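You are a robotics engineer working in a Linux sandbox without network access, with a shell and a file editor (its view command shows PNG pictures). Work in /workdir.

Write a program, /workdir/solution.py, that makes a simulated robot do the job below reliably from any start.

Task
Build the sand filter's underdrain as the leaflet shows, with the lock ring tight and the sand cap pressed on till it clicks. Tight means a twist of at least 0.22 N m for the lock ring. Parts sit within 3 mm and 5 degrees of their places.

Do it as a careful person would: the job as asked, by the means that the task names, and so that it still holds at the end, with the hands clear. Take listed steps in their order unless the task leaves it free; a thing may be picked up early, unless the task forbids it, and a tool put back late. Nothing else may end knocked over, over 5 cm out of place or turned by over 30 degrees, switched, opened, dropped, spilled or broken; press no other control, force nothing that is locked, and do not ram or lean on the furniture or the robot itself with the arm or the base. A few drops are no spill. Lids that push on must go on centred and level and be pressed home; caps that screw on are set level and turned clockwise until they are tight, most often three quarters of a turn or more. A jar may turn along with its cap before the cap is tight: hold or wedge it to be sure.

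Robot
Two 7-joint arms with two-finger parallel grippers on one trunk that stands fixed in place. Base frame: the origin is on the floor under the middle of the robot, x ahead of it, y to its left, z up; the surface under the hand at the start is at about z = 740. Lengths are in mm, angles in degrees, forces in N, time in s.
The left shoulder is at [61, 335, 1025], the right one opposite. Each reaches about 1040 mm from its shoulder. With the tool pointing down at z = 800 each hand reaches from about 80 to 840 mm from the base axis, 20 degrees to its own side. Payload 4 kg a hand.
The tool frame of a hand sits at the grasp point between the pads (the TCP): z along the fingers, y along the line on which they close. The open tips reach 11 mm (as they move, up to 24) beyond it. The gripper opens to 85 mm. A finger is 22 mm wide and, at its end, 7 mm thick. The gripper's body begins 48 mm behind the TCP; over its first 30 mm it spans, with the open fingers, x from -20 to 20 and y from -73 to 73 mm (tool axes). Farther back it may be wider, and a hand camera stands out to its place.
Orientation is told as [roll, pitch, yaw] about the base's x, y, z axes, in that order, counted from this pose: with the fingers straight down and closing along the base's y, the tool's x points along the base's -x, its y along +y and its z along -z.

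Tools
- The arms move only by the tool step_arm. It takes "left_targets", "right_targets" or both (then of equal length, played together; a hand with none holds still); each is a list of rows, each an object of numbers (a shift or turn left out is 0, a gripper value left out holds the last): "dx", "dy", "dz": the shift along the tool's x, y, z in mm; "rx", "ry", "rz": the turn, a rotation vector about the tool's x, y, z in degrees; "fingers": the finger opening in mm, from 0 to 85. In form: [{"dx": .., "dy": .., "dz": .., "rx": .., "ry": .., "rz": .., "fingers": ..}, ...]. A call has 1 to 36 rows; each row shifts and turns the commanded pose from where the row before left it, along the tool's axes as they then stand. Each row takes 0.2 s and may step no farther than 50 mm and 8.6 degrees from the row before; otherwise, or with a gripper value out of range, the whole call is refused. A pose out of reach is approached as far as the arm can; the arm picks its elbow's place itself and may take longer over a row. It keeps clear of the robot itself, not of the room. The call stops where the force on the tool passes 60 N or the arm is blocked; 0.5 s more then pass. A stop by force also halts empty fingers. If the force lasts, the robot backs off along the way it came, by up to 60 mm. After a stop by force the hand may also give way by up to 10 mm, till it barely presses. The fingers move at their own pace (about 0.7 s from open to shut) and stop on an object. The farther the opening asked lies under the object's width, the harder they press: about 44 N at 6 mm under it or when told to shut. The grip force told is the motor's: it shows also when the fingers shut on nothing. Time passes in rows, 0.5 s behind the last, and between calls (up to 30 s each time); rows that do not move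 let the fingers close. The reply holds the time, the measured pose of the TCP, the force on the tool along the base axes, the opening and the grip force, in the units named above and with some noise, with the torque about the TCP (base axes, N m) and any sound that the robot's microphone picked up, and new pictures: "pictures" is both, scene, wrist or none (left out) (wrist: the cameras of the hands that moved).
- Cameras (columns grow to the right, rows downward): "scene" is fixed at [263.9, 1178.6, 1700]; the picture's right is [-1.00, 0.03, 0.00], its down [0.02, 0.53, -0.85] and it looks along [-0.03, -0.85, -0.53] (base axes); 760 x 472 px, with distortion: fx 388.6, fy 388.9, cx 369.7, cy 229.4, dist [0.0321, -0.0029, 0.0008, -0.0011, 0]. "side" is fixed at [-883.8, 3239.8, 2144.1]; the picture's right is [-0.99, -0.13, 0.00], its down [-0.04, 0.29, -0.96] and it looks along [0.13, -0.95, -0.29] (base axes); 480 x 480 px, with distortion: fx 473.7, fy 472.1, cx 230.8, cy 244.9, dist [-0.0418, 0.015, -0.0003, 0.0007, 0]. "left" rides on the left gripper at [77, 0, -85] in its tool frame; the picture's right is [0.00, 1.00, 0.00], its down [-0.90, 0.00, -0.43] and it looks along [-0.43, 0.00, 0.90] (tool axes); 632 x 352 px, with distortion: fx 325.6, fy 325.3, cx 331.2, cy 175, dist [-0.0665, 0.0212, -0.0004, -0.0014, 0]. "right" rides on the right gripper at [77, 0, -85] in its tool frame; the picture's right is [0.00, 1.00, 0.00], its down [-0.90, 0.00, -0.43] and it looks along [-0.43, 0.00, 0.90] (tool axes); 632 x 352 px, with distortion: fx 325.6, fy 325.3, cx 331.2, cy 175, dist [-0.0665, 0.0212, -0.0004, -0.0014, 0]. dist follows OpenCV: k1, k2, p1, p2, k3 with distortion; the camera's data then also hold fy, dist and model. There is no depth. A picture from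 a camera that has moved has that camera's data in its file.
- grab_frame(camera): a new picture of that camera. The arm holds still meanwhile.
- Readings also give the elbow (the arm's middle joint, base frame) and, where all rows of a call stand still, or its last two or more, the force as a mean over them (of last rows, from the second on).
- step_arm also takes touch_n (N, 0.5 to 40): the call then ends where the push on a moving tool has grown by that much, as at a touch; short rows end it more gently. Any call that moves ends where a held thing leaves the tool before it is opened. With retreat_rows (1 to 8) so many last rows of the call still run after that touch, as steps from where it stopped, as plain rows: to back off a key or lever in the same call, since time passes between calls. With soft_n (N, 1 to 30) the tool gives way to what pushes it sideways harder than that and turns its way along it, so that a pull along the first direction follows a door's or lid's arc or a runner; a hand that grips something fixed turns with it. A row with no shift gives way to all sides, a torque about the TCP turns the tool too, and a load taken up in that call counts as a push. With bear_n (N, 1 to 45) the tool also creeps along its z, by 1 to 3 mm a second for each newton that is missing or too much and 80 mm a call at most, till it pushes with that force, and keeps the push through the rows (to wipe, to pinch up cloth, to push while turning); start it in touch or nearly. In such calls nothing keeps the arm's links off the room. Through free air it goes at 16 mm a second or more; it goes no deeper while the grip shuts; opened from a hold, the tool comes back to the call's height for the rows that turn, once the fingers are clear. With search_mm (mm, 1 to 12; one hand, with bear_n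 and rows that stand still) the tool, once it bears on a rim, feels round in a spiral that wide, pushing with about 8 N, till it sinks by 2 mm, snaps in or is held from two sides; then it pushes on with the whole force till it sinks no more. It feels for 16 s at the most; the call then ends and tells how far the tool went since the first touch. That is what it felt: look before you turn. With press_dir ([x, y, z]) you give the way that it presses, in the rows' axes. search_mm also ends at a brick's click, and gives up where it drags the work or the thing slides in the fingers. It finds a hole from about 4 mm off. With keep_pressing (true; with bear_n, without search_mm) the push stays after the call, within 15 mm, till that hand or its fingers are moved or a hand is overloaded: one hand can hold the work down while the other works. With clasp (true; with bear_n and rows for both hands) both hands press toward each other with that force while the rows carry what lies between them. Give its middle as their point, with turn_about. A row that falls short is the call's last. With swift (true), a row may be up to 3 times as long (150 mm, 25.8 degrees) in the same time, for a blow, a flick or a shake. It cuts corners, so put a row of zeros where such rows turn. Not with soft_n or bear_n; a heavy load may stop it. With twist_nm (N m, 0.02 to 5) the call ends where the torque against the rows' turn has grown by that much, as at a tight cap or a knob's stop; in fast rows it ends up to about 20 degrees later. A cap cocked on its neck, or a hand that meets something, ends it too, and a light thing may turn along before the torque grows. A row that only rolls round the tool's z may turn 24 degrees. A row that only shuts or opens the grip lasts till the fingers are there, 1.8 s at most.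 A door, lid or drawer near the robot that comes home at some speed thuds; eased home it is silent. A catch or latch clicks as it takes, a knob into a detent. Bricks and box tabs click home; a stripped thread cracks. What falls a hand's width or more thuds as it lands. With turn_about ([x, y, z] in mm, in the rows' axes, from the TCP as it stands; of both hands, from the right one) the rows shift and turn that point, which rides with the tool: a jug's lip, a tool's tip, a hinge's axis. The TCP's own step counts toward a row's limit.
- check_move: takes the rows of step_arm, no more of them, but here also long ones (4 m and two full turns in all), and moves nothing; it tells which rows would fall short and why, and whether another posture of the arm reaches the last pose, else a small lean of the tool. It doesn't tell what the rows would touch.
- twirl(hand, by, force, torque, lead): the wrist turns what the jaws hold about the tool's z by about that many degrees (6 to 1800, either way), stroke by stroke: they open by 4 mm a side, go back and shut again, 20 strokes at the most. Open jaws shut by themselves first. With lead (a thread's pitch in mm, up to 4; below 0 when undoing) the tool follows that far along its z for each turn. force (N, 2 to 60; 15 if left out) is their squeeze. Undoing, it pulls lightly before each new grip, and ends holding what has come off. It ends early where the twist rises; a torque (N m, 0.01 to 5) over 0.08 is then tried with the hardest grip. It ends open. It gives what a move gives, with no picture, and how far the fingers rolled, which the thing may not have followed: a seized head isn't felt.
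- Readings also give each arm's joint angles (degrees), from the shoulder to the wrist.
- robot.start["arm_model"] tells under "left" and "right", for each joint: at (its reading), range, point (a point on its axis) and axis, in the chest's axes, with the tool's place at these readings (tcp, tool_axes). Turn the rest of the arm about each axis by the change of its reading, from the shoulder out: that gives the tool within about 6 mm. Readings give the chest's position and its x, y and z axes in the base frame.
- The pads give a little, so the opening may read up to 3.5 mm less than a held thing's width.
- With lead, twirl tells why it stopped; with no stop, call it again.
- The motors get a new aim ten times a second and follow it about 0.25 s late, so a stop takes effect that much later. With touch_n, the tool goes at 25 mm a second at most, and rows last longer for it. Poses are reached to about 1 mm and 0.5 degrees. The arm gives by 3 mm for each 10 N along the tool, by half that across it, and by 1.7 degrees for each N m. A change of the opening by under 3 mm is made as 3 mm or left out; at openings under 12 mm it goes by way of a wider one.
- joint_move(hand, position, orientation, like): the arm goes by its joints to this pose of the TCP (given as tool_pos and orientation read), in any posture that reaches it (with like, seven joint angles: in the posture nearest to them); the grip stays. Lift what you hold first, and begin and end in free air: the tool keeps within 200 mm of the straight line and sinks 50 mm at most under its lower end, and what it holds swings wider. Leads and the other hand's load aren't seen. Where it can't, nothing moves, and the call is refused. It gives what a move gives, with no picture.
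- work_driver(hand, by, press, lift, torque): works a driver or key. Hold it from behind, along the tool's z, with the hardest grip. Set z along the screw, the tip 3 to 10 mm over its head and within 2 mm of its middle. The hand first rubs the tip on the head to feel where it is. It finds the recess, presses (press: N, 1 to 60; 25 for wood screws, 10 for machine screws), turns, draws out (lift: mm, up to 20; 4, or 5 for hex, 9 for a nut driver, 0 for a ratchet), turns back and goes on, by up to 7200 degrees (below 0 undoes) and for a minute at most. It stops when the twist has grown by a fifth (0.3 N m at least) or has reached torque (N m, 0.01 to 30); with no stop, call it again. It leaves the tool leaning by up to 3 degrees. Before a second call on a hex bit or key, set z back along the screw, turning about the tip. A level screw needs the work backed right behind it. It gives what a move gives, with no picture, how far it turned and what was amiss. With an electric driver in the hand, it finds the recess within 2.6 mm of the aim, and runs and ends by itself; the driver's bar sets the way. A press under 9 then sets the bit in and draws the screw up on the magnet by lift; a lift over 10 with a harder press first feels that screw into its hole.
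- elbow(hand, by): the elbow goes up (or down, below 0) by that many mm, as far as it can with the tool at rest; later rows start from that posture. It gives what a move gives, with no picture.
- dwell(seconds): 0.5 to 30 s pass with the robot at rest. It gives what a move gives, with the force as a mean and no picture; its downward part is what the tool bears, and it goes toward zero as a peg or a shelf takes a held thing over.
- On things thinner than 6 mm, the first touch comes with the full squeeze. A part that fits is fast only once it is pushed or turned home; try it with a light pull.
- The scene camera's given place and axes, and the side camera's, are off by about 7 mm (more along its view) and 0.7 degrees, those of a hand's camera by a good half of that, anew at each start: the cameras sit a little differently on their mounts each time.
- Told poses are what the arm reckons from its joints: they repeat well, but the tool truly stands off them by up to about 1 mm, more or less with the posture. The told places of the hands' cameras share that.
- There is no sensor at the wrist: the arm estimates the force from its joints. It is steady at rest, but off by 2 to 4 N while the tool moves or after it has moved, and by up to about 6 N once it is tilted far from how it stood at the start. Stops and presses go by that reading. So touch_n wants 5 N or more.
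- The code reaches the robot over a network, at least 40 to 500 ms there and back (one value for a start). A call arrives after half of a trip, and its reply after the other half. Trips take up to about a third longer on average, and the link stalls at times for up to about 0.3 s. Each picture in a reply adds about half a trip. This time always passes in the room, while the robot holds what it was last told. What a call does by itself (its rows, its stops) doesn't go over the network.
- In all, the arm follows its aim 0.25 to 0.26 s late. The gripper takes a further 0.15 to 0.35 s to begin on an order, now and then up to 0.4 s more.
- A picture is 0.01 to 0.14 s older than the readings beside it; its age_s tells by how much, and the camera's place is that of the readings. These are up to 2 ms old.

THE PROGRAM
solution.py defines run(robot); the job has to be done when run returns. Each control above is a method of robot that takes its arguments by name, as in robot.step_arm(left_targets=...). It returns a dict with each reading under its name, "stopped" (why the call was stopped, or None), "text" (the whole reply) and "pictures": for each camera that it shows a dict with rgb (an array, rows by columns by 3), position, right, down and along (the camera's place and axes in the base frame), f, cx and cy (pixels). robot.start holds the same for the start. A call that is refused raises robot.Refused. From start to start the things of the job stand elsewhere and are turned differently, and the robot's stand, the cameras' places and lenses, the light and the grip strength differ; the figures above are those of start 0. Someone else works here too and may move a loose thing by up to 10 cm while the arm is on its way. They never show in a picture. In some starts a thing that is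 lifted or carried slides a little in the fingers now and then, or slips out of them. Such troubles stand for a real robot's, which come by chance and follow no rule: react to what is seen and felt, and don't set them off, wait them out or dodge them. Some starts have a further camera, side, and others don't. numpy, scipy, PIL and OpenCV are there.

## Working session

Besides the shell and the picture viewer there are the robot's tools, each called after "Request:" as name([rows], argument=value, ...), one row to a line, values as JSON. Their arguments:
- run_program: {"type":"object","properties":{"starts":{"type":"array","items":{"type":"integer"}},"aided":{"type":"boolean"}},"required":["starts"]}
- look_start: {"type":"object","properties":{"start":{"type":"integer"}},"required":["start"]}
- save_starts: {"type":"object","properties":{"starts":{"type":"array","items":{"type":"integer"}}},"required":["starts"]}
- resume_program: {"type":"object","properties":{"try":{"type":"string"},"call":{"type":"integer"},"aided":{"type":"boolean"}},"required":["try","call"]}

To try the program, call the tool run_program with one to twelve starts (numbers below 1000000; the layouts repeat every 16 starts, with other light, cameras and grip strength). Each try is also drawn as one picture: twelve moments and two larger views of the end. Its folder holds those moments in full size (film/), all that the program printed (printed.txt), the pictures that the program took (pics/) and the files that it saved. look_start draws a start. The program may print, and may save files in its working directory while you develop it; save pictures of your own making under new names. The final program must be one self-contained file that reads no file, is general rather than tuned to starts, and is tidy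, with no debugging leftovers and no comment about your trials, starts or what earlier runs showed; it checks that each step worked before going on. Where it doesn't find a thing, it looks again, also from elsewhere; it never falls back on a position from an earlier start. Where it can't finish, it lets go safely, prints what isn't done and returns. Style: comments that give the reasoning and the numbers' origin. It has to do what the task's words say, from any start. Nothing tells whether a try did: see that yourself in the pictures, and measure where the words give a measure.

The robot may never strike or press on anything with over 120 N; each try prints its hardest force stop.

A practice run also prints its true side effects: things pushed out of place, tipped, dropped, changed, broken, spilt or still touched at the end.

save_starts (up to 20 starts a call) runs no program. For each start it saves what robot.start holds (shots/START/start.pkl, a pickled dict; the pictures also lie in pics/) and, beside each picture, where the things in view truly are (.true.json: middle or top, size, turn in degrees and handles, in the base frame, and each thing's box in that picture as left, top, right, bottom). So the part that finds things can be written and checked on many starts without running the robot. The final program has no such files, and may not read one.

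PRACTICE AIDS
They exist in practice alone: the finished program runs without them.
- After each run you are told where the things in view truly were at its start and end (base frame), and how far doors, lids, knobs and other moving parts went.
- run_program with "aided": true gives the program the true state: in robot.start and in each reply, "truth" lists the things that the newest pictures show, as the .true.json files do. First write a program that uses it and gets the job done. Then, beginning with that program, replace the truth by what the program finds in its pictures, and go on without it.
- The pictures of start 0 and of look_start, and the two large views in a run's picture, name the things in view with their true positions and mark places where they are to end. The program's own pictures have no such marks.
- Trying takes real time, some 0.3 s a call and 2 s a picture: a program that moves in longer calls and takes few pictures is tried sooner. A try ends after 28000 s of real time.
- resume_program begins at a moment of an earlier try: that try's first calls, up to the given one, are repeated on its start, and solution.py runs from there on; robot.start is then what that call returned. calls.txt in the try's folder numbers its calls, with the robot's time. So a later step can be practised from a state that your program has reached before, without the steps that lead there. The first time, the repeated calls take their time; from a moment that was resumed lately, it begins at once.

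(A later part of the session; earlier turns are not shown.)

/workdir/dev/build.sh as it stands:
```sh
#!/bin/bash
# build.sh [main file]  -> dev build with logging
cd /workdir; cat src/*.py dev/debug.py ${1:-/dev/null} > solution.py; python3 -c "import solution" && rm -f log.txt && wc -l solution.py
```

Request:
run_program(starts=[312,313,314,315,4316,5317,6318,7319,81320,91321,101322,611323])

```text
start 312: the program ran to its end; ended at 722 s after 406 calls; force stops 0; side effects: none; picture: runs/045_start312/film.png
truly, at the start (base frame, mm): filter hub middle [403.0, 108.0, 772.0], turned -21.0 degrees; slotted lateral middle [646.0, 340.0, 754.0], turned 139.0 degrees; slotted lateral middle [555.0, 43.0, 754.0], turned 17.0 degrees; slotted lateral middle [722.0, 105.0, 754.0], turned 98.0 degrees; slotted lateral middle [532.0, 207.0, 754.0], turned 174.0 degrees; slotted lateral middle [367.0, 288.0, 754.0], turned 124.0 degrees; slotted lateral middle [534.0, 127.0, 754.0], turned 7.0 degrees; slotted lateral middle [429.0, 486.0, 754.0], turned 48.0 degrees; slotted lateral middle [652.0, 508.0, 754.0], turned 127.0 degrees; hub cover middle [472.0, -215.0, 747.0], turned -86.0 degrees; sealing ring middle [440.0, -340.0, 744.0], turned 33.0 degrees; standpipe middle [640.0, 119.0, 827.0], turned 146.0 degrees; diffuser basket middle [666.0, -426.0, 756.0], turned 14.0 degrees; diffuser shield middle [525.0, -95.0, 746.0], turned 105.0 degrees; lock ring middle [615.0, -105.0, 748.0], turned 164.0 degrees; sand cap middle [592.0, -375.0, 751.0], turned 41.0 degrees
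truly, at the end (base frame, mm): filter hub middle [454.0, 0.0, 772.0], turned -43.0 degrees; slotted lateral middle [451.0, 83.0, 754.0], turned 93.0 degrees; slotted lateral middle [538.0, 2.0, 754.0], turned 2.0 degrees; slotted lateral middle [457.0, -85.0, 754.0], turned -88.0 degrees; slotted lateral middle [392.0, 56.0, 754.0], turned 138.0 degrees; slotted lateral middle [511.0, 61.0, 754.0], turned 47.0 degrees; slotted lateral middle [516.0, -58.0, 754.0], turned -43.0 degrees; slotted lateral middle [397.0, -63.0, 754.0], turned -132.0 degrees; slotted lateral middle [370.0, -4.0, 754.0], turned -177.0 degrees; hub cover middle [455.0, 0.0, 771.0], turned -103.0 degrees; standpipe middle [454.0, 0.0, 861.0], turned 121.0 degrees; diffuser basket middle [455.0, 0.0, 905.0], turned 59.0 degrees; diffuser shield middle [454.0, 0.0, 927.0], turned 115.0 degrees; lock ring middle [454.0, 0.0, 794.0], turned -63.0 degrees
The lock ring holds a twist of 0.32 N m.
The underdrain is built.

start 313: the program ran to its end; ended at 642 s after 348 calls; force stops 0; side effects: none; picture: runs/045_start313/film.png
truly, at the start (base frame, mm): filter hub middle [581.0, -119.0, 772.0], turned -171.0 degrees; slotted lateral middle [519.0, 190.0, 754.0], turned -168.0 degrees; slotted lateral middle [400.0, 226.0, 754.0], turned 109.0 degrees; slotted lateral middle [730.0, 104.0, 754.0], turned 114.0 degrees; slotted lateral middle [655.0, -4.0, 754.0], turned -179.0 degrees; slotted lateral middle [600.0, 79.0, 754.0], turned 159.0 degrees; slotted lateral middle [510.0, -18.0, 754.0], turned -177.0 degrees; slotted lateral middle [659.0, 217.0, 754.0], turned -19.0 degrees; slotted lateral middle [623.0, 360.0, 754.0], turned 71.0 degrees; hub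 cover middle [421.0, -385.0, 747.0], turned 97.0 degrees; sealing ring middle [413.0, -40.0, 744.0], turned 173.0 degrees; standpipe middle [750.0, -473.0, 827.0], turned 15.0 degrees; diffuser basket middle [619.0, -256.0, 756.0], turned 119.0 degrees; diffuser shield middle [480.0, -255.0, 746.0], turned 80.0 degrees; lock ring middle [429.0, -509.0, 748.0], turned 94.0 degrees; sand cap middle [529.0, -366.0, 751.0], turned -81.0 degrees
truly, at the end (base frame, mm): filter hub middle [564.0, 62.0, 772.0], turned 174.0 degrees; slotted lateral middle [480.0, 70.0, 754.0], turned 175.0 degrees; slotted lateral middle [629.0, 115.0, 754.0], turned 40.0 degrees; slotted lateral middle [570.0, 146.0, 754.0], turned 87.0 degrees; slotted lateral middle [509.0, 125.0, 754.0], turned 132.0 degrees; slotted lateral middle [554.0, -22.0, 754.0], turned -97.0 degrees; slotted lateral middle [498.0, 8.0, 754.0], turned -141.0 degrees; slotted lateral middle [616.0, -4.0, 754.0], turned -52.0 degrees; slotted lateral middle [647.0, 52.0, 754.0], turned -8.0 degrees; hub cover middle [564.0, 61.0, 771.0], turned 142.0 degrees; sealing ring middle [561.0, 57.0, 800.0], turned 171.0 degrees; standpipe middle [750.0, -473.0, 827.0], turned 15.0 degrees; diffuser basket middle [619.0, -256.0, 756.0], turned 119.0 degrees; diffuser shield middle [480.0, -255.0, 746.0], turned 80.0 degrees; lock ring middle [429.0, -509.0, 748.0], turned 94.0 degrees; sand cap middle [529.0, -366.0, 751.0], turned -81.0 degrees
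Setback: the slotted lateral isn't where it was
Setback: the sealing ring isn't on the spigot
Not done: build in: sand cap; build in: diffuser shield; build in: diffuser basket; build in: sealing ring; build in: standpipe; build in: lock ring; tighten the lock ring; press the cap on; check the laterals

start 314: the program ran to its end; ended at 818 s after 433 calls; force stops 0; side effects: none; picture: runs/045_start314/film.png
truly, at the start (base frame, mm): filter hub middle [767.0, -22.0, 772.0], turned -162.0 degrees; slotted lateral middle [593.0, 144.0, 754.0], turned 114.0 degrees; slotted lateral middle [442.0, 272.0, 754.0], turned -54.0 degrees; slotted lateral middle [701.0, 117.0, 754.0], turned -114.0 degrees; slotted lateral middle [600.0, 31.0, 754.0], turned -132.0 degrees; slotted lateral middle [519.0, 288.0, 754.0], turned 96.0 degrees; slotted lateral middle [644.0, 348.0, 754.0], turned -62.0 degrees; slotted lateral middle [480.0, 74.0, 754.0], turned -120.0 degrees; slotted lateral middle [774.0, 360.0, 754.0], turned 90.0 degrees; hub cover middle [753.0, -236.0, 747.0], turned 88.0 degrees; sealing ring middle [523.0, -367.0, 744.0], turned -9.0 degrees; standpipe middle [589.0, -344.0, 827.0], turned 60.0 degrees; diffuser basket middle [491.0, -85.0, 756.0], turned 162.0 degrees; diffuser shield middle [638.0, -163.0, 746.0], turned 88.0 degrees; lock ring middle [712.0, -519.0, 748.0], turned -94.0 degrees; sand cap middle [566.0, -493.0, 751.0], turned 173.0 degrees
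truly, at the end (base frame, mm): filter hub middle [551.0, -10.0, 772.0], turned -173.0 degrees; slotted lateral middle [542.0, 73.0, 754.0], turned 97.0 degrees; slotted lateral middle [486.0, 42.0, 754.0], turned 141.0 degrees; slotted lateral middle [500.0, -76.0, 754.0], turned -128.0 degrees; slotted lateral middle [618.0, -62.0, 754.0], turned -37.0 degrees; slotted lateral middle [603.0, 56.0, 754.0], turned 52.0 degrees; slotted lateral middle [562.0, -94.0, 754.0], turned -82.0 degrees; slotted lateral middle [468.0, -20.0, 754.0], turned -174.0 degrees; slotted lateral middle [635.0, 1.0, 754.0], turned 8.0 degrees; hub cover middle [551.0, -10.0, 771.0], turned 87.0 degrees; sealing ring middle [551.0, -10.0, 782.0], turned 6.0 degrees; standpipe middle [551.0, -9.0, 861.0], turned 90.0 degrees; diffuser basket middle [552.0, -9.0, 905.0], turned 177.0 degrees; diffuser shield middle [551.0, -9.0, 927.0], turned 103.0 degrees; pipe holder middle [730.0, -435.0, 753.0], turned -90.0 degrees
The lock ring holds a twist of 0.32 N m.
The underdrain is built.

start 315: the program ran to its end; ended at 728 s after 433 calls; force stops 0; side effects: none; picture: runs/045_start315/film.png
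truly, at the start (base frame, mm): filter hub middle [438.0, 276.0, 772.0], turned 71.0 degrees; slotted lateral middle [446.0, -110.0, 754.0], turned 93.0 degrees; slotted lateral middle [616.0, 187.0, 754.0], turned 118.0 degrees; slotted lateral middle [609.0, -27.0, 754.0], turned -41.0 degrees; slotted lateral middle [469.0, 59.0, 754.0], turned -89.0 degrees; slotted lateral middle [725.0, 395.0, 754.0], turned 97.0 degrees; slotted lateral middle [444.0, 421.0, 754.0], turned -37.0 degrees; slotted lateral middle [629.0, 373.0, 754.0], turned -90.0 degrees; slotted lateral middle [576.0, 78.0, 754.0], turned 0.0 degrees; hub cover middle [837.0, -269.0, 747.0], turned -177.0 degrees; sealing ring middle [643.0, -430.0, 744.0], turned -136.0 degrees; standpipe middle [684.0, -222.0, 827.0], turned -77.0 degrees; diffuser basket middle [462.0, -238.0, 756.0], turned 118.0 degrees; diffuser shield middle [813.0, -383.0, 746.0], turned -33.0 degrees; lock ring middle [618.0, -157.0, 748.0], turned -4.0 degrees; sand cap middle [469.0, -435.0, 751.0], turned -123.0 degrees
truly, at the end (base frame, mm): filter hub middle [503.0, -2.0, 772.0], turned 52.0 degrees; slotted lateral middle [494.0, 81.0, 754.0], turned 97.0 degrees; slotted lateral middle [555.0, 63.0, 754.0], turned 52.0 degrees; slotted lateral middle [513.0, -86.0, 754.0], turned -83.0 degrees; slotted lateral middle [451.0, -68.0, 754.0], turned -128.0 degrees; slotted lateral middle [586.0, 7.0, 754.0], turned 7.0 degrees; slotted lateral middle [437.0, 50.0, 754.0], turned 142.0 degrees; slotted lateral middle [420.0, -12.0, 754.0], turned -173.0 degrees; slotted lateral middle [569.0, -54.0, 754.0], turned -38.0 degrees; hub cover middle [504.0, -3.0, 771.0], turned -171.0 degrees; standpipe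 middle [504.0, -3.0, 861.0], turned -51.0 degrees; diffuser basket middle [504.0, -2.0, 905.0], turned 143.0 degrees; diffuser shield middle [504.0, -2.0, 927.0], turned 7.0 degrees; lock ring middle [503.0, -2.0, 794.0], turned 122.0 degrees; sand cap middle [504.0, -3.0, 949.0], turned -68.0 degrees
The lock ring holds a twist of 0.36 N m.
The underdrain is built.

start 4316: the program ran to its end; ended at 801 s after 447 calls; force stops 0; side effects: none; picture: runs/045_start4316/film.png
truly, at the start (base frame, mm): filter hub middle [621.0, -73.0, 772.0], turned 155.0 degrees; slotted lateral middle [446.0, 447.0, 754.0], turned -175.0 degrees; slotted lateral middle [437.0, 105.0, 754.0], turned 130.0 degrees; slotted lateral middle [574.0, 183.0, 754.0], turned -168.0 degrees; slotted lateral middle [435.0, 247.0, 754.0], turned -16.0 degrees; slotted lateral middle [325.0, 103.0, 754.0], turned 137.0 degrees; slotted lateral middle [423.0, 363.0, 754.0], turned -53.0 degrees; slotted lateral middle [307.0, 242.0, 754.0], turned 113.0 degrees; slotted lateral middle [644.0, 65.0, 754.0], turned 35.0 degrees; hub cover middle [406.0, -124.0, 747.0], turned 177.0 degrees; sealing ring middle [401.0, -454.0, 744.0], turned 136.0 degrees; standpipe middle [477.0, -354.0, 827.0], turned -144.0 degrees; diffuser basket middle [632.0, -245.0, 756.0], turned -111.0 degrees; diffuser shield middle [327.0, -6.0, 746.0], turned 138.0 degrees; lock ring middle [393.0, -245.0, 748.0], turned 102.0 degrees; sand cap middle [523.0, -121.0, 751.0], turned 2.0 degrees
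truly, at the end (base frame, mm): filter hub middle [545.0, 49.0, 772.0], turned 105.0 degrees; slotted lateral middle [463.0, 27.0, 754.0], turned -166.0 degrees; slotted lateral middle [472.0, 91.0, 754.0], turned 150.0 degrees; slotted lateral middle [567.0, -33.0, 754.0], turned -75.0 degrees; slotted lateral middle [502.0, -24.0, 754.0], turned -121.0 degrees; slotted lateral middle [618.0, 7.0, 754.0], turned -29.0 degrees; hub cover middle [546.0, 49.0, 771.0], turned 164.0 degrees; standpipe middle [545.0, 49.0, 861.0], turned -104.0 degrees; diffuser shield middle [545.0, 48.0, 927.0], turned 123.0 degrees; sand cap middle [545.0, 49.0, 949.0], turned 12.0 degrees; pipe holder middle [580.0, -385.0, 753.0], turned -90.0 degrees
Setback: the filter hub isn't where it was
Setback: right hand: stopped in row 1 (right hand): the held thing left the tool; the commanded pose is now the measured one
The filter hub slipped out of the fingers.
Setback: a lateral doesn't lie in its notch
The lock ring holds a twist of 0.33 N m.
The underdrain is built.

start 5317: the program ran to its end; ended at 1012 s after 505 calls; force stops 0; side effects: none; picture: runs/045_start5317/film.png
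truly, at the start (base frame, mm): filter hub middle [555.0, 4.0, 772.0], turned -171.0 degrees; slotted lateral middle [571.0, 113.0, 754.0], turned -21.0 degrees; slotted lateral middle [522.0, 241.0, 754.0], turned -133.0 degrees; slotted lateral middle [748.0, 254.0, 754.0], turned 33.0 degrees; slotted lateral middle [731.0, 162.0, 754.0], turned -164.0 degrees; slotted lateral middle [533.0, 394.0, 754.0], turned -134.0 degrees; slotted lateral middle [654.0, 341.0, 754.0], turned -3.0 degrees; slotted lateral middle [781.0, 486.0, 754.0], turned -52.0 degrees; slotted lateral middle [845.0, 349.0, 754.0], turned -107.0 degrees; hub cover middle [497.0, -360.0, 747.0], turned 2.0 degrees; sealing ring middle [573.0, -131.0, 744.0], turned 80.0 degrees; standpipe middle [688.0, -39.0, 827.0], turned -71.0 degrees; diffuser basket middle [752.0, -159.0, 756.0], turned 28.0 degrees; diffuser shield middle [619.0, -299.0, 746.0], turned 123.0 degrees; lock ring middle [676.0, 41.0, 748.0], turned 21.0 degrees; sand cap middle [447.0, 14.0, 751.0], turned 175.0 degrees
truly, at the end (base frame, mm): filter hub middle [550.0, 38.0, 772.0], turned 145.0 degrees; slotted lateral middle [633.0, 52.0, 754.0], turned 10.0 degrees; slotted lateral middle [502.0, -31.0, 754.0], turned -124.0 degrees; slotted lateral middle [599.0, 106.0, 754.0], turned 55.0 degrees; slotted lateral middle [481.0, 86.0, 754.0], turned 146.0 degrees; slotted lateral middle [468.0, 23.0, 754.0], turned -169.0 degrees; slotted lateral middle [619.0, -11.0, 754.0], turned -35.0 degrees; slotted lateral middle [565.0, -45.0, 754.0], turned -80.0 degrees; slotted lateral middle [536.0, 121.0, 754.0], turned 100.0 degrees; hub cover middle [550.0, 38.0, 771.0], turned 16.0 degrees; standpipe middle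 [550.0, 38.0, 861.0], turned -56.0 degrees; diffuser basket middle [550.0, 39.0, 905.0], turned 53.0 degrees; diffuser shield middle [550.0, 38.0, 927.0], turned 153.0 degrees; lock ring middle [550.0, 38.0, 794.0], turned 115.0 degrees; sand cap middle [550.0, 38.0, 949.0], turned -175.0 degrees
The lock ring holds a twist of 0.35 N m.
The underdrain is built.

start 6318: the program ran to its end; ended at 824 s after 466 calls; force stops 0; side effects: none; picture: runs/045_start6318/film.png
truly, at the start (base frame, mm): filter hub middle [433.0, -149.0, 772.0], turned -87.0 degrees; slotted lateral middle [482.0, 328.0, 754.0], turned -158.0 degrees; slotted lateral middle [494.0, 66.0, 754.0], turned -157.0 degrees; slotted lateral middle [732.0, 143.0, 754.0], turned -100.0 degrees; slotted lateral middle [602.0, 460.0, 754.0], turned -79.0 degrees; slotted lateral middle [700.0, 270.0, 754.0], turned 179.0 degrees; slotted lateral middle [477.0, 483.0, 754.0], turned 59.0 degrees; slotted lateral middle [811.0, 322.0, 754.0], turned 81.0 degrees; slotted lateral middle [650.0, 144.0, 754.0], turned 115.0 degrees; hub cover middle [430.0, -335.0, 747.0], turned -108.0 degrees; sealing ring middle [477.0, -49.0, 744.0], turned 177.0 degrees; standpipe middle [629.0, -380.0, 827.0], turned -19.0 degrees; diffuser basket middle [649.0, -15.0, 756.0], turned -56.0 degrees; diffuser shield middle [738.0, -193.0, 746.0], turned -89.0 degrees; lock ring middle [640.0, -157.0, 748.0], turned -87.0 degrees; sand cap middle [570.0, -25.0, 751.0], turned -135.0 degrees
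truly, at the end (base frame, mm): filter hub middle [500.0, 122.0, 772.0], turned -119.0 degrees; slotted lateral middle [419.0, 99.0, 754.0], turned -164.0 degrees; slotted lateral middle [581.0, 145.0, 754.0], turned 16.0 degrees; slotted lateral middle [523.0, 41.0, 754.0], turned -74.0 degrees; slotted lateral middle [459.0, 49.0, 754.0], turned -119.0 degrees; slotted lateral middle [427.0, 163.0, 754.0], turned 151.0 degrees; slotted lateral middle [541.0, 195.0, 754.0], turned 61.0 degrees; slotted lateral middle [573.0, 81.0, 754.0], turned -29.0 degrees; slotted lateral middle [477.0, 202.0, 754.0], turned 106.0 degrees; hub cover middle [500.0, 122.0, 771.0], turned -84.0 degrees; sealing ring middle [501.0, 121.0, 782.0], turned 155.0 degrees; standpipe middle [500.0, 122.0, 861.0], turned 31.0 degrees; diffuser basket middle [501.0, 122.0, 905.0], turned -36.0 degrees; diffuser shield middle [500.0, 122.0, 927.0], turned -54.0 degrees; lock ring middle [500.0, 122.0, 794.0], turned 46.0 degrees; sand cap middle [500.0, 122.0, 949.0], turned -51.0 degrees
Setback: left hand: stopped in row 8 (left hand): the held thing left the tool; the commanded pose is now the measured one
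The slotted lateral slipped out of the fingers.
Setback: a lateral didn't go into its notch
The lock ring holds a twist of 0.38 N m.
The underdrain is built.

start 7319: the program ran to its end; ended at 698 s after 427 calls; force stops 0; side effects: none; picture: runs/045_start7319/film.png
truly, at the start (base frame, mm): filter hub middle [558.0, -90.0, 772.0], turned -83.0 degrees; slotted lateral middle [384.0, 32.0, 754.0], turned 177.0 degrees; slotted lateral middle [526.0, 230.0, 754.0], turned -3.0 degrees; slotted lateral middle [530.0, 28.0, 754.0], turned -81.0 degrees; slotted lateral middle [651.0, 185.0, 754.0], turned -63.0 degrees; slotted lateral middle [404.0, 303.0, 754.0], turned 151.0 degrees; slotted lateral middle [431.0, 445.0, 754.0], turned 105.0 degrees; slotted lateral middle [662.0, 437.0, 754.0], turned 54.0 degrees; slotted lateral middle [564.0, 362.0, 754.0], turned -104.0 degrees; hub cover middle [399.0, -66.0, 747.0], turned 11.0 degrees; sealing ring middle [363.0, -179.0, 744.0], turned 88.0 degrees; standpipe middle [539.0, -376.0, 827.0], turned 129.0 degrees; diffuser basket middle [627.0, 75.0, 756.0], turned -172.0 degrees; diffuser shield middle [666.0, -236.0, 746.0], turned -115.0 degrees; lock ring middle [508.0, -273.0, 748.0], turned 137.0 degrees; sand cap middle [569.0, -194.0, 751.0], turned 76.0 degrees
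truly, at the end (base frame, mm): filter hub middle [452.0, 120.0, 772.0], turned -120.0 degrees; slotted lateral middle [380.0, 163.0, 754.0], turned 150.0 degrees; slotted lateral middle [494.0, 192.0, 754.0], turned 60.0 degrees; slotted lateral middle [409.0, 48.0, 754.0], turned -121.0 degrees; slotted lateral middle [473.0, 38.0, 754.0], turned -75.0 degrees; slotted lateral middle [533.0, 141.0, 754.0], turned 15.0 degrees; slotted lateral middle [431.0, 201.0, 754.0], turned 105.0 degrees; slotted lateral middle [525.0, 77.0, 754.0], turned -30.0 degrees; slotted lateral middle [371.0, 99.0, 754.0], turned -166.0 degrees; hub cover middle [452.0, 120.0, 771.0], turned 12.0 degrees; sealing ring middle [453.0, 121.0, 782.0], turned 90.0 degrees; standpipe middle [452.0, 120.0, 861.0], turned 179.0 degrees; diffuser basket middle [452.0, 120.0, 905.0], turned -163.0 degrees; diffuser shield middle [452.0, 121.0, 927.0], turned -81.0 degrees; lock ring middle [452.0, 120.0, 794.0], turned -77.0 degrees; sand cap middle [452.0, 120.0, 949.0], turned 111.0 degrees
Setback: the slotted lateral isn't where it was
Setback: the slotted lateral isn't between the fingers
The lock ring holds a twist of 0.36 N m.
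The underdrain is built.

start 81320: the program ran to its end; ended at 764 s after 436 calls; force stops 0; side effects: none; picture: runs/045_start81320/film.png
truly, at the start (base frame, mm): filter hub middle [403.0, 108.0, 772.0], turned -21.0 degrees; slotted lateral middle [646.0, 340.0, 754.0], turned 139.0 degrees; slotted lateral middle [555.0, 43.0, 754.0], turned 17.0 degrees; slotted lateral middle [722.0, 105.0, 754.0], turned 98.0 degrees; slotted lateral middle [532.0, 207.0, 754.0], turned 174.0 degrees; slotted lateral middle [367.0, 288.0, 754.0], turned 124.0 degrees; slotted lateral middle [534.0, 127.0, 754.0], turned 7.0 degrees; slotted lateral middle [429.0, 486.0, 754.0], turned 48.0 degrees; slotted lateral middle [652.0, 508.0, 754.0], turned 127.0 degrees; hub cover middle [472.0, -215.0, 747.0], turned -86.0 degrees; sealing ring middle [440.0, -340.0, 744.0], turned 33.0 degrees; standpipe middle [640.0, 119.0, 827.0], turned 146.0 degrees; diffuser basket middle [666.0, -426.0, 756.0], turned 14.0 degrees; diffuser shield middle [525.0, -95.0, 746.0], turned 105.0 degrees; lock ring middle [615.0, -105.0, 748.0], turned 164.0 degrees; sand cap middle [592.0, -375.0, 751.0], turned 41.0 degrees
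truly, at the end (base frame, mm): filter hub middle [450.0, -1.0, 772.0], turned -41.0 degrees; slotted lateral middle [444.0, 83.0, 754.0], turned 94.0 degrees; slotted lateral middle [533.0, 4.0, 754.0], turned 4.0 degrees; slotted lateral middle [455.0, -85.0, 754.0], turned -86.0 degrees; slotted lateral middle [386.0, 54.0, 754.0], turned 139.0 degrees; slotted lateral middle [366.0, -7.0, 754.0], turned -176.0 degrees; slotted lateral middle [512.0, -56.0, 754.0], turned -41.0 degrees; slotted lateral middle [394.0, -64.0, 754.0], turned -131.0 degrees; slotted lateral middle [505.0, 62.0, 754.0], turned 49.0 degrees; hub cover middle [450.0, -1.0, 771.0], turned -100.0 degrees; standpipe middle [450.0, -1.0, 861.0], turned 122.0 degrees; lock ring middle [450.0, -1.0, 794.0], turned -61.0 degrees
Setback: left hand: stopped in row 12 (left hand): the held thing left the tool; the commanded pose is now the measured one
The slotted lateral slipped out of the fingers.
The lock ring holds a twist of 0.37 N m.
The underdrain is built.

start 91321: the program ran to its end; ended at 878 s after 446 calls; force stops 0; side effects: none; picture: runs/045_start91321/film.png
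truly, at the start (base frame, mm): filter hub middle [581.0, -119.0, 772.0], turned -171.0 degrees; slotted lateral middle [519.0, 190.0, 754.0], turned -168.0 degrees; slotted lateral middle [400.0, 226.0, 754.0], turned 109.0 degrees; slotted lateral middle [730.0, 104.0, 754.0], turned 114.0 degrees; slotted lateral middle [655.0, -4.0, 754.0], turned -179.0 degrees; slotted lateral middle [600.0, 79.0, 754.0], turned 159.0 degrees; slotted lateral middle [510.0, -18.0, 754.0], turned -177.0 degrees; slotted lateral middle [659.0, 217.0, 754.0], turned -19.0 degrees; slotted lateral middle [623.0, 360.0, 754.0], turned 71.0 degrees; hub cover middle [421.0, -385.0, 747.0], turned 97.0 degrees; sealing ring middle [413.0, -40.0, 744.0], turned 173.0 degrees; standpipe middle [750.0, -473.0, 827.0], turned 15.0 degrees; diffuser basket middle [619.0, -256.0, 756.0], turned 119.0 degrees; diffuser shield middle [480.0, -255.0, 746.0], turned 80.0 degrees; lock ring middle [429.0, -509.0, 748.0], turned 94.0 degrees; sand cap middle [529.0, -366.0, 751.0], turned -81.0 degrees
truly, at the end (base frame, mm): filter hub middle [564.0, 59.0, 772.0], turned 151.0 degrees; slotted lateral middle [490.0, 99.0, 754.0], turned 152.0 degrees; slotted lateral middle [645.0, 80.0, 754.0], turned 15.0 degrees; slotted lateral middle [605.0, 131.0, 754.0], turned 61.0 degrees; slotted lateral middle [541.0, 139.0, 754.0], turned 106.0 degrees; slotted lateral middle [523.0, -16.0, 754.0], turned -118.0 degrees; slotted lateral middle [483.0, 35.0, 754.0], turned -163.0 degrees; slotted lateral middle [587.0, -23.0, 754.0], turned -74.0 degrees; slotted lateral middle [637.0, 17.0, 754.0], turned -30.0 degrees; hub cover middle [563.0, 58.0, 771.0], turned 119.0 degrees; sealing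 ring middle [563.0, 58.0, 782.0], turned 151.0 degrees; standpipe middle [564.0, 59.0, 861.0], turned 59.0 degrees; diffuser basket middle [564.0, 59.0, 905.0], turned 144.0 degrees; pipe holder middle [680.0, -385.0, 753.0], turned -90.0 degrees
Setback: the slotted lateral isn't where it was
The lock ring holds a twist of 0.33 N m.
Setback: right hand: stopped in row 8 (right hand): the held thing left the tool; the commanded pose is now the measured one
The sand cap slipped out of the fingers.
Setback: right hand: stopped in row 6 (right hand): the held thing left the tool; the commanded pose is now the measured one
The sand cap slipped out of the fingers.
The underdrain is built.

start 101322: the program ran to its end; ended at 791 s after 431 calls; force stops 0; side effects: none; picture: runs/045_start101322/film.png
truly, at the start (base frame, mm): filter hub middle [767.0, -22.0, 772.0], turned -162.0 degrees; slotted lateral middle [593.0, 144.0, 754.0], turned 114.0 degrees; slotted lateral middle [442.0, 272.0, 754.0], turned -54.0 degrees; slotted lateral middle [701.0, 117.0, 754.0], turned -114.0 degrees; slotted lateral middle [600.0, 31.0, 754.0], turned -132.0 degrees; slotted lateral middle [519.0, 288.0, 754.0], turned 96.0 degrees; slotted lateral middle [644.0, 348.0, 754.0], turned -62.0 degrees; slotted lateral middle [480.0, 74.0, 754.0], turned -120.0 degrees; slotted lateral middle [774.0, 360.0, 754.0], turned 90.0 degrees; hub cover middle [753.0, -236.0, 747.0], turned 88.0 degrees; sealing ring middle [523.0, -367.0, 744.0], turned -9.0 degrees; standpipe middle [589.0, -344.0, 827.0], turned 60.0 degrees; diffuser basket middle [491.0, -85.0, 756.0], turned 162.0 degrees; diffuser shield middle [638.0, -163.0, 746.0], turned 88.0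 degrees; lock ring middle [712.0, -519.0, 748.0], turned -94.0 degrees; sand cap middle [566.0, -493.0, 751.0], turned 173.0 degrees
truly, at the end (base frame, mm): filter hub middle [554.0, -8.0, 772.0], turned -173.0 degrees; slotted lateral middle [545.0, 75.0, 754.0], turned 97.0 degrees; slotted lateral middle [488.0, 44.0, 754.0], turned 142.0 degrees; slotted lateral middle [502.0, -74.0, 754.0], turned -128.0 degrees; slotted lateral middle [620.0, -60.0, 754.0], turned -39.0 degrees; slotted lateral middle [606.0, 58.0, 754.0], turned 52.0 degrees; slotted lateral middle [564.0, -91.0, 754.0], turned -83.0 degrees; slotted lateral middle [471.0, -17.0, 754.0], turned -173.0 degrees; slotted lateral middle [638.0, 1.0, 754.0], turned 6.0 degrees; hub cover middle [554.0, -8.0, 771.0], turned 87.0 degrees; sealing ring middle [555.0, -8.0, 782.0], turned 9.0 degrees; standpipe middle [554.0, -7.0, 861.0], turned 90.0 degrees; diffuser basket middle [555.0, -7.0, 905.0], turned 177.0 degrees; diffuser shield middle [554.0, -8.0, 927.0], turned 103.0 degrees; pipe holder middle [730.0, -435.0, 753.0], turned -90.0 degrees
The lock ring holds a twist of 0.33 N m.
The underdrain is built.

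start 611323: the program ran to its end; ended at 786 s after 467 calls; force stops 0; side effects: none; picture: runs/045_start611323/film.png
truly, at the start (base frame, mm): filter hub middle [438.0, 276.0, 772.0], turned 71.0 degrees; slotted lateral middle [446.0, -110.0, 754.0], turned 93.0 degrees; slotted lateral middle [616.0, 187.0, 754.0], turned 118.0 degrees; slotted lateral middle [609.0, -27.0, 754.0], turned -41.0 degrees; slotted lateral middle [469.0, 59.0, 754.0], turned -89.0 degrees; slotted lateral middle [725.0, 395.0, 754.0], turned 97.0 degrees; slotted lateral middle [444.0, 421.0, 754.0], turned -37.0 degrees; slotted lateral middle [629.0, 373.0, 754.0], turned -90.0 degrees; slotted lateral middle [576.0, 78.0, 754.0], turned 0.0 degrees; hub cover middle [837.0, -269.0, 747.0], turned -177.0 degrees; sealing ring middle [643.0, -430.0, 744.0], turned -136.0 degrees; standpipe middle [684.0, -222.0, 827.0], turned -77.0 degrees; diffuser basket middle [462.0, -238.0, 756.0], turned 118.0 degrees; diffuser shield middle [813.0, -383.0, 746.0], turned -33.0 degrees; lock ring middle [618.0, -157.0, 748.0], turned -4.0 degrees; sand cap middle [469.0, -435.0, 751.0], turned -123.0 degrees
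truly, at the end (base frame, mm): filter hub middle [500.0, 0.0, 772.0], turned 49.0 degrees; slotted lateral middle [494.0, 84.0, 754.0], turned 94.0 degrees; slotted lateral middle [555.0, 64.0, 754.0], turned 49.0 degrees; slotted lateral middle [506.0, -83.0, 754.0], turned -86.0 degrees; slotted lateral middle [445.0, -63.0, 754.0], turned -131.0 degrees; slotted lateral middle [584.0, 6.0, 754.0], turned 4.0 degrees; slotted lateral middle [437.0, 56.0, 754.0], turned 139.0 degrees; slotted lateral middle [416.0, -5.0, 754.0], turned -176.0 degrees; slotted lateral middle [563.0, -55.0, 754.0], turned -41.0 degrees; hub cover middle [501.0, 0.0, 771.0], turned -172.0 degrees; sealing ring middle [501.0, 0.0, 782.0], turned -118.0 degrees; standpipe middle [501.0, 0.0, 861.0], turned -51.0 degrees; diffuser basket middle [501.0, 0.0, 905.0], turned 143.0 degrees; diffuser shield middle [500.0, 0.0, 927.0], turned 7.0 degrees; lock ring middle [500.0, 0.0, 794.0], turned 121.0 degrees; sand cap middle [501.0, 0.0, 949.0], turned -68.0 degrees
Setback: right hand: stopped in row 1 (right hand): the held thing left the tool; the commanded pose is now the measured one
The slotted lateral slipped out of the fingers.
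The lock ring holds a twist of 0.33 N m.
The underdrain is built.
```

```bash
cd /workdir && ls runs/045_start313/pics | grep png | tail -50 | tr '\n' ' '; awk '$1>255' runs/045_start313/calls.txt | awk '{printf "%s:%s:%s ", $1,$2,substr($4,1,4)}'; cat dev/sheet.py; cat dev/resume.sh dev/m_b.py; cat dev/debug.py
```

```text
187_left.png 197_left.png 199_left.png 202_left.png 205_left.png 208_left.png 212_left.png 221_left.png 223_left.png 225_left.png 229_left.png 234_left.png 236_left.png 238_left.png 243_left.png 252_left.png 254_left.png 256_left.png 259_left.png 262_right.png 264_right.png 269_right.png 277_right.png 279_right.png 281_right.png 285_right.png 295_right.png 303_right.png 307_right.png 310_right.png 312_right.png 314_right.png 324_left.png 326_left.png 328_left.png 336_left.png 338_left.png 340_left.png 348_left.png 350_left.png 352_left.png 360_left.png 362_left.png 364_left.png 372_left.png 374_left.png 376_left.png 383_left.png 385_left.png 388_left.png 256:437.3:step 257:439.2:step 258:440.6:step 259:440.7:grab 260:443.8:step 261:445.0:step 262:445.8:step 263:447.8:step 264:448.6:step 265:450.2:step 266:451.2:step 267:451.3:grab 268:452.8:step 269:453.6:step 270:454.5:step 271:454.6:grab 272:457.1:step 273:457.2:grab 274:460.9:step 275:461.1:grab 276:464.8:step 277:464.9:grab 278:476.0:step 279:477.9:step 280:481.5:step 281:484.1:step 282:484.9:step 283:487.1:step 284:488.1:step 285:491.1:step 286:491.2:grab 287:495.0:step 288:495.1:grab 289:498.9:step 290:499.1:grab 291:506.9:step 292:509.5:step 293:510.3:step 294:512.6:step 295:513.6:step 296:517.4:step 297:517.6:grab 298:521.3:step 299:521.4:grab 300:525.2:step 301:525.3:grab 302:532.1:step 303:534.7:step 304:535.5:step 305:537.8:step 306:538.8:step 307:542.0:step 308:542.1:grab 309:545.9:step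 310:546.0:grab 311:549.7:step 312:549.8:grab 313:557.4:step 314:560.2:step 315:561.0:step 316:563.2:step 317:564.2:step 318:568.4:step 319:568.5:grab 320:572.3:step 321:572.4:grab 322:576.2:step 323:576.3:grab 324:584.0:step 325:586.7:step 326:587.7:step 327:589.9:step 328:590.9:step 329:594.5:step 330:594.6:grab 331:598.4:step 332:598.5:grab 333:602.3:step 334:602.6:grab 335:611.0:step 336:613.8:step 337:614.6:step 338:616.8:step 339:617.8:step 340:620.9:step 341:621.0:grab 342:624.8:step 343:624.9:grab 344:628.7:step 345:628.9:grab 346:637.6:step 347:639.5:step 348:642.3:elbo "sheet.py run cols scale n1 n2 ... : the program's pictures -> /tmp/a.png"
import sys,glob,cv2,numpy as np
run,cols,sc=sys.argv[1],int(sys.argv[2]),float(sys.argv[3]); ims=[]
for n in sys.argv[4:]:
    f=glob.glob('/workdir/runs/%s/pics/%03d_*.png'%(run,int(n)))[0]; im=cv2.resize(cv2.imread(f),None,fx=sc,fy=sc,interpolation=cv2.INTER_AREA)
    cv2.putText(im,f.split('/')[-1][:-4],(4,16),0,0.55,(0,255,255),2); ims.append(im)
while len(ims)%cols: ims.append(ims[0]*0)
cv2.imwrite('/tmp/a.png',np.vstack([np.hstack(ims[i:i+cols]) for i in range(0,len(ims),cols)]))
#!/bin/bash
# resume.sh runs/NNN_startS/name.state main.py : dev build whose RESUME(robot) gives the Job at that state
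cd /workdir; python3 - "$1" > /tmp/res.py <<'PY'
import sys,base64,pickle
am=pickle.load(open('/workdir/shots/0/start.pkl','rb'))['arm_model']
print("import base64 as _b64\n_S=%r\n_AM=%r"%(base64.b64encode(open(sys.argv[1],'rb').read()),am))
print("def RESUME(robot):\n    robot.start.setdefault('arm_model',_AM); j=Job(robot); load_state(j,_pk.loads(_b64.b64decode(_S))); return j")
PY
cat $2 >> /tmp/res.py; dev/build.sh /tmp/res.py
def run(robot):
    import traceback
    j=RESUME(robot)
    try: j.build(); j.finish(); print(j.left_to_do())
    except Exception: print(traceback.format_exc()[-900:]); log(traceback.format_exc())
# ---- dev only: logging
import pickle as _pk, time as _tm
np.set_printoptions(precision=2,suppress=True,linewidth=170)
_N=[0]; _JOB=[None]
_LOG=open('log.txt','w',buffering=1) if __name__!='solution' or True else None
def log(*a): print('[%.0f]'%max(x.reply['clock'] for x in _JOB[0].arms) if _JOB[0] else '',*[round(float(v),2) if isinstance(v,(float,np.floating)) else v for v in a],file=_LOG)
_look=Arm.look
def _look2(self):
    p=_look(self); _N[0]+=1; p.n=_N[0]
    w=_JOB[0].world
    d={k:v for k,v in p.data.items() if k!='rgb'}
    cv2.imwrite('p%03d.png'%p.n,np.asarray(p.data['rgb'])[:,:,::-1])
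    _pk.dump(dict(data=d,tool=p.tool,opening=self.opening,mount=None if self.mount is GIVEN_MOUNT else self.mount,table=w.table,border=w.border,side=self.side,
        things=[(t.kind.name,t.pose,t.built_in,t.doubt,t is self.held) for t in w.things]),open('p%03d.pkl'%p.n,'wb'))
    log('  pic',p.n,self.side,self.tool[:3,3])
    return p
Arm.look=_look2
_follow=Arm.follow
def _follow2(self,poses,fingers=None,**o):
    r=_follow(self,poses,fingers,**o)
    known=('left','right','chest','clock','stopped in')
    extra=[l for l in self.reply['text'].split('\n') if not l.startswith(known) or 'short' in l]
    if r and 'changed by as much' not in r: extra.append(r)
    if extra: log('   follow',self.side,o,self.tool[:3,3],'F',self.force,'open',self.opening,' | '.join(extra)[:330])
    return r
Arm.follow=_follow2
_call=Arm.call
def _call2(self,c,**a):
    r=_call(self,c,**a)
    log('   call',c,a,self.tool[:3,3],self.joints,'F',self.force,' | '.join(l for l in r['text'].split('\n') if not l.startswith(('left','right','chest','clock')))[:500]); return r
Arm.call=_call2
_init=Job.__init__
_C=[0]
class _Count:
    def __init__(s,r): s.r=r
    def __getattr__(s,k):
        v=getattr(s.r,k)
        if k in('start','Refused'): return v
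        def f(*a,**b):
            _C[0]+=1; return v(*a,**b)
        return f
def _init2(self,robot): _init(self,_Count(robot)); _JOB[0]=self
Job.__init__=_init2
def dump_world(w):
    for t in w.things: log('    ',t.kind.name,t.middle,'tilt',angle_between(t.axis,Z),'yaw',heading(t.axis if t.kind is LATERAL else t.pose[:3,0]),'doubt',t.doubt)
def save_state(job,name):
    w=job.world; extra={k:v for k,v in job.__dict__.items() if k not in ('robot','arms','left','right','world','working','misses')}
    _pk.dump(dict(table=w.table,border=w.border,things=[(t.kind.name,{k:v for k,v in t.__dict__.items() if k!='kind'}) for t in w.things],
      extra=extra,working=job.working and job.working.side,n=_N[0],arms=[(a.mount,getattr(a,'table',740),a.aim,(a.grip,a.bias),w.things.index(a.held) if a.held else None) for a in job.arms]),open(name+'.state','wb'))
    log('STATE',name,'calls',_C[0])
def load_state(job,s):
    K={k.name:k for k in PARTS+(HOLDER,LEAFLET)}; w=job.world; w.table,w.border=s['table'],s['border']; w.things=[]
    for n,d in s['things']: t=Thing(K[n],None); t.__dict__.update(d); w.things.append(t)
    for a,(m,t,aim,g,h) in zip(job.arms,s['arms']): a.mount,a.table,a.aim,(a.grip,a.bias),a.held=m,t,aim,g if isinstance(g,tuple) else (g,np.eye(4)),None if h is None else w.things[h]
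    job.prepared=True
    for a in job.arms: a.pinched=a.opening
    job.__dict__.update(s['extra']); job.working=s['working'] and getattr(job,s['working']); _N[0]=s['n']
_TRUTH=[None]
class _Count:
    def __init__(s,r): s.r=r
    def __getattr__(s,k):
        v=getattr(s.r,k)
        if k in('start','Refused'): return v
        def f(*a,**b):
            _C[0]+=1; r=v(*a,**b)
            if r.get('truth'): _TRUTH[0]=r['truth']
            return r
        return f
def truth(*names):
    t=_TRUTH[0]
    if isinstance(t,dict): t=t.get('things',t)
    for x in t or ():
        if any(n in x['name'] for n in names): log('      TRUE',{k:v for k,v in x.items() if k not in('box','boxes')})
def txt(r): return ' | '.join(l for l in r['text'].split('\n') if not l.startswith(('chest','clock','left','right')))

_M=[0]
def mark(job):
    _M[0]+=1; save_state(job,'s%02d'%_M[0])
_run=run
def run(robot):
    import traceback
    try: _run(robot)
    except Exception: print(traceback.format_exc()[-1200:]); log(traceback.format_exc())
_prepare=Job.prepare
def _prepare2(self): _prepare(self); dump_world(self.world); save_state(self,'s00')
Job.prepare=_prepare2
PATIENCE=7
```

```bash
cd /workdir && python3 - <<'E'
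import glob,cv2,numpy as np
ims=[]
for n in (295,303,307,310,312,314,324,326,328):
    f=glob.glob('runs/045_start313/pics/%03d_*.png'%n)[0]; im=cv2.imread(f)
    hsv=im.astype(int); m=(hsv[...,2]>1.8*hsv[...,1])&(hsv[...,2]>60)
    v,u=np.nonzero(m); c=(int(np.median(u)),int(np.median(v)))
    r=80 if n<308 else 40
    p=cv2.getRectSubPix(im,(2*r,int(1.5*r)),c); p=cv2.resize(p,(400,300),interpolation=cv2.INTER_CUBIC)
    cv2.putText(p,str(n),(4,16),0,0.55,(0,255,255),2); ims.append(p)
cv2.imwrite('/tmp/a.png',np.vstack([np.hstack(ims[i:i+3]) for i in range(0,9,3)]))
E
sed -n '/^class Thing/,/^$/p;/^class Kind/,/^WHITE/p' src/30_parts.py; cat src/65_grasps.py
```

```text
class Kind:
    """A sort of thing.

    tilts: the angles of its axis from upright at which it can rest, the usual one first.
    pinches: widths at which the pads can take it, each with the z at which they do; the usual one first.
    tips: how far down it the finger tips go when it stands upright.
    seat: its height over the table when it is built in.
    aside: how far its axis lies off the fingers' middle, if it is taken by its wall."""

    def __init__(self, name, colour, mesh, tilts, period=0, pinches=((0, 0),), tips=0.0, seat=0.0, aside=0.0):
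        self.name, self.colour, self.mesh, self.tilts = name, colour, mesh, tilts
        self.pinches, self.width, self.tips, self.seat, self.aside = pinches, pinches[0][0], tips, seat, aside
        self.period = period                    # degrees after which it looks the same; 0 if round
        low, high = mesh.points.min(0), mesh.points.max(0)
        self.middle = (low + high) / 2
        self.length = high[2] - low[2]
        self.radius = float(np.hypot(mesh.points[:, 0], mesh.points[:, 1]).max())
        self.size = float(np.linalg.norm(mesh.points - self.middle, axis=1).max())
        self.cloud = mesh.cloud(12 if self.size > 100 else 5)

    def laid(self, place, rotation):
        """Its pose with its middle over place, and its lowest point at place's height."""
        position = place - rotation @ self.middle
        position[2] = place[2] - (self.mesh.points @ rotation[2]).min()
        return pose(position, rotation)

    def resting(self, place, tilt, yaw):
        return self.laid(place, turn(Z * yaw) @ turn(Y * tilt))


def round_mesh(*profile, sides=40):
    return Mesh(lathe(profile, sides))


WHITE, GREY, BLACK, RED, ORANGE, YELLOW, GREEN, BLUE, TEAL, HIDDEN = range(10)
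class Thing:
    """A thing on the table, as last seen."""

# ---------------------------------------------------------------------------
# Where the fingers can take a thing.
# ---------------------------------------------------------------------------

Grasp = namedtuple("Grasp", "cost arm tool width opening")
LEANS = (0, 8, -8, 16, -16, 24, -24, 32, -32)


def standing_grasps(thing):
    """Tool poses round a thing that stands, each with its lean."""
    kind = thing.kind
    # The pipe is built in as it is taken, and only a lean with the camera up leaves the hub in view under it.
    for pitch in [p for p in LEANS if p >= 0 or kind is not PIPE]:
        for yaw in range(0, 360, 15):
            axes = tool_axes(yaw, pitch)
            # A leaning pad hangs lowest at one corner, so it meets the thing 5 mm from that corner.
            tip = (-6 * np.sign(round(axes[2, 0], 3)) * (not kind.aside), kind.aside, tip_reach(kind.width - 3))
            point = carry(thing.pose, Z * kind.tips) + Z * (11 - abs(tip[0])) * abs(axes[2, 0])
            yield abs(pitch), pose(point - axes @ tip, axes), kind.width


def lying_grasps(thing, table):
    """Tool poses across a lateral that lies. The only one without a lean has the camera over the knob."""
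    width = thing.kind.width
    corners = np.array([(x, side * (w / 2 + 7), tip_reach(w))
                        for x in (-11, 11) for side in (-1, 1) for w in (width, width + 16)])
    for reverse in (0, 180):
        for pitch in LEANS:
            for roll in (0, 7, -7, 14, -14):
                axes = tool_axes(heading(thing.axis) + reverse, pitch, roll)
                # The tips pass the axis by 11 mm if that keeps them 2 mm over the table, and by 4 at the least.
                tool = pose(thing.middle - axes[:, 2] * (tip_reach(width) - 11), axes)
                short = max(table + 2 - carry(tool, corners)[:, 2].min(), 0) / -axes[2, 2]
                if short < 7:
                    yield np.hypot(pitch, roll) + reverse / 180, backed(tool, short), width


def usual_grasps(thing, table):
    return lying_grasps(thing, table) if thing.kind is LATERAL else standing_grasps(thing)


def righting_pitch(kind, axis):
    """The tool's pitch at which a thing rests in its usual way, if it is held with its axis so."""
    angle = heading((-axis[2], -axis[0]))
    return min((wrap(sign * kind.tilts[0] - angle) for sign in (1, -1)), key=abs)


def odd_grasps(thing, table):
    """Tool poses across a thing that lies anyhow, each with a measure of how awkward it is to take and set right.

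    Near the table the hand can lean by 45 degrees with the camera down and by 60 with it up."""
    kind, points = thing.kind, np.vstack([thing.cloud, carry(thing.pose, thing.kind.mesh.points)])
    across = np.cross(Z, thing.axis) if 1 < thing.tilt < 179 else thing.pose[:3, 1]
    for line in (turn(thing.axis * spin) @ unit(across) for spin in range(0, 360, 15)):
        for way in (turn(line * pitch) @ -thing.axis for pitch in np.arange(0, 360, 7.5) if abs(line[2]) < 0.6):
            axes, lean = np.column_stack([np.cross(line, way), line, way]), angle_between(way, -Z)
            pitch = righting_pitch(kind, thing.axis @ axes)
            awkward = (lean + 0.7 * abs(pitch) + 3 * max(pitch - 60, -45 - pitch, 0) + 30 * abs(line[2])) / 2
            for n, (width, z) in enumerate(kind.pinches if lean < 61 else ()):
                # Where the pads meet it: off their middle, and back from their tips. The last is their lowest corner.
                for aside, depth in ((0, 11), (0, 7), (0, 4), (-7 * np.sign(axes[2, 0]), 4)):
                    tool = pose(carry(thing.pose, Z * z) - axes @ (aside, kind.aside, tip_reach(width) - depth), axes)
                    boxes = hand_boxes(width + 6)
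                    if lowest(boxes[:2], tool) > table + 1.5 and gap_to_boxes(boxes, carry(inverse(tool), points)) > 0.7:
                        yield awkward + 2 * n + (11 - depth + abs(aside)) / 2, tool, width
                        break


def viewpoint(tool):
    """Back from a grasp and to the side, so that the thing shows near the picture's middle."""
    return tool @ pose((-20, 0, -70))
```

View /tmp/a.png

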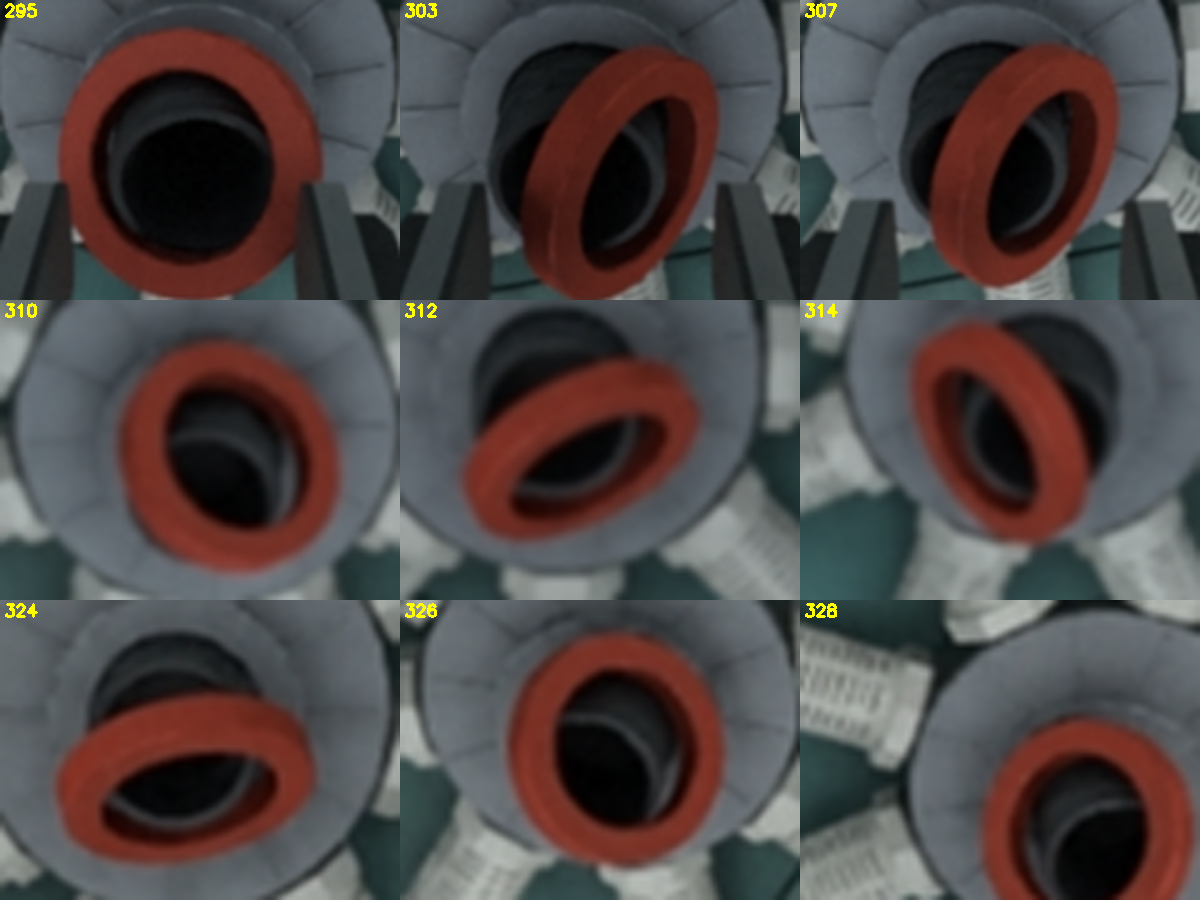

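```bash
cd /workdir && export OMP_NUM_THREADS=1 OPENBLAS_NUM_THREADS=1; dev/build.sh
```

```text
2401 solution.py
```

Request:
run_program(starts=[313], aided=true)

```text
start 313: the program ran to its end; ended at 734 s after 448 calls; force stops 0; side effects: none; picture: runs/046_start313/film.png
truly, at the start (base frame, mm): filter hub middle [581.0, -119.0, 772.0], turned -171.0 degrees; slotted lateral middle [519.0, 190.0, 754.0], turned -168.0 degrees; slotted lateral middle [400.0, 226.0, 754.0], turned 109.0 degrees; slotted lateral middle [730.0, 104.0, 754.0], turned 114.0 degrees; slotted lateral middle [655.0, -4.0, 754.0], turned -179.0 degrees; slotted lateral middle [600.0, 79.0, 754.0], turned 159.0 degrees; slotted lateral middle [510.0, -18.0, 754.0], turned -177.0 degrees; slotted lateral middle [659.0, 217.0, 754.0], turned -19.0 degrees; slotted lateral middle [623.0, 360.0, 754.0], turned 71.0 degrees; hub cover middle [421.0, -385.0, 747.0], turned 97.0 degrees; sealing ring middle [413.0, -40.0, 744.0], turned 173.0 degrees; standpipe middle [750.0, -473.0, 827.0], turned 15.0 degrees; diffuser basket middle [619.0, -256.0, 756.0], turned 119.0 degrees; diffuser shield middle [480.0, -255.0, 746.0], turned 80.0 degrees; lock ring middle [429.0, -509.0, 748.0], turned 94.0 degrees; sand cap middle [529.0, -366.0, 751.0], turned -81.0 degrees
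truly, at the end (base frame, mm): filter hub middle [562.0, 57.0, 772.0], turned 151.0 degrees; slotted lateral middle [489.0, 98.0, 754.0], turned 151.0 degrees; slotted lateral middle [643.0, 79.0, 754.0], turned 15.0 degrees; slotted lateral middle [603.0, 130.0, 754.0], turned 61.0 degrees; slotted lateral middle [539.0, 138.0, 754.0], turned 106.0 degrees; slotted lateral middle [521.0, -17.0, 754.0], turned -119.0 degrees; slotted lateral middle [481.0, 34.0, 754.0], turned -164.0 degrees; slotted lateral middle [585.0, -24.0, 754.0], turned -74.0 degrees; slotted lateral middle [635.0, 15.0, 754.0], turned -29.0 degrees; hub cover middle [562.0, 57.0, 771.0], turned 113.0 degrees; standpipe middle [562.0, 57.0, 861.0], turned 62.0 degrees; diffuser basket middle [562.0, 57.0, 905.0], turned 143.0 degrees; pipe holder middle [680.0, -385.0, 753.0], turned -90.0 degrees
Setback: the slotted lateral isn't where it was
Setback: the slotted lateral isn't where it was
The lock ring holds a twist of 0.32 N m.
The underdrain is built.
```

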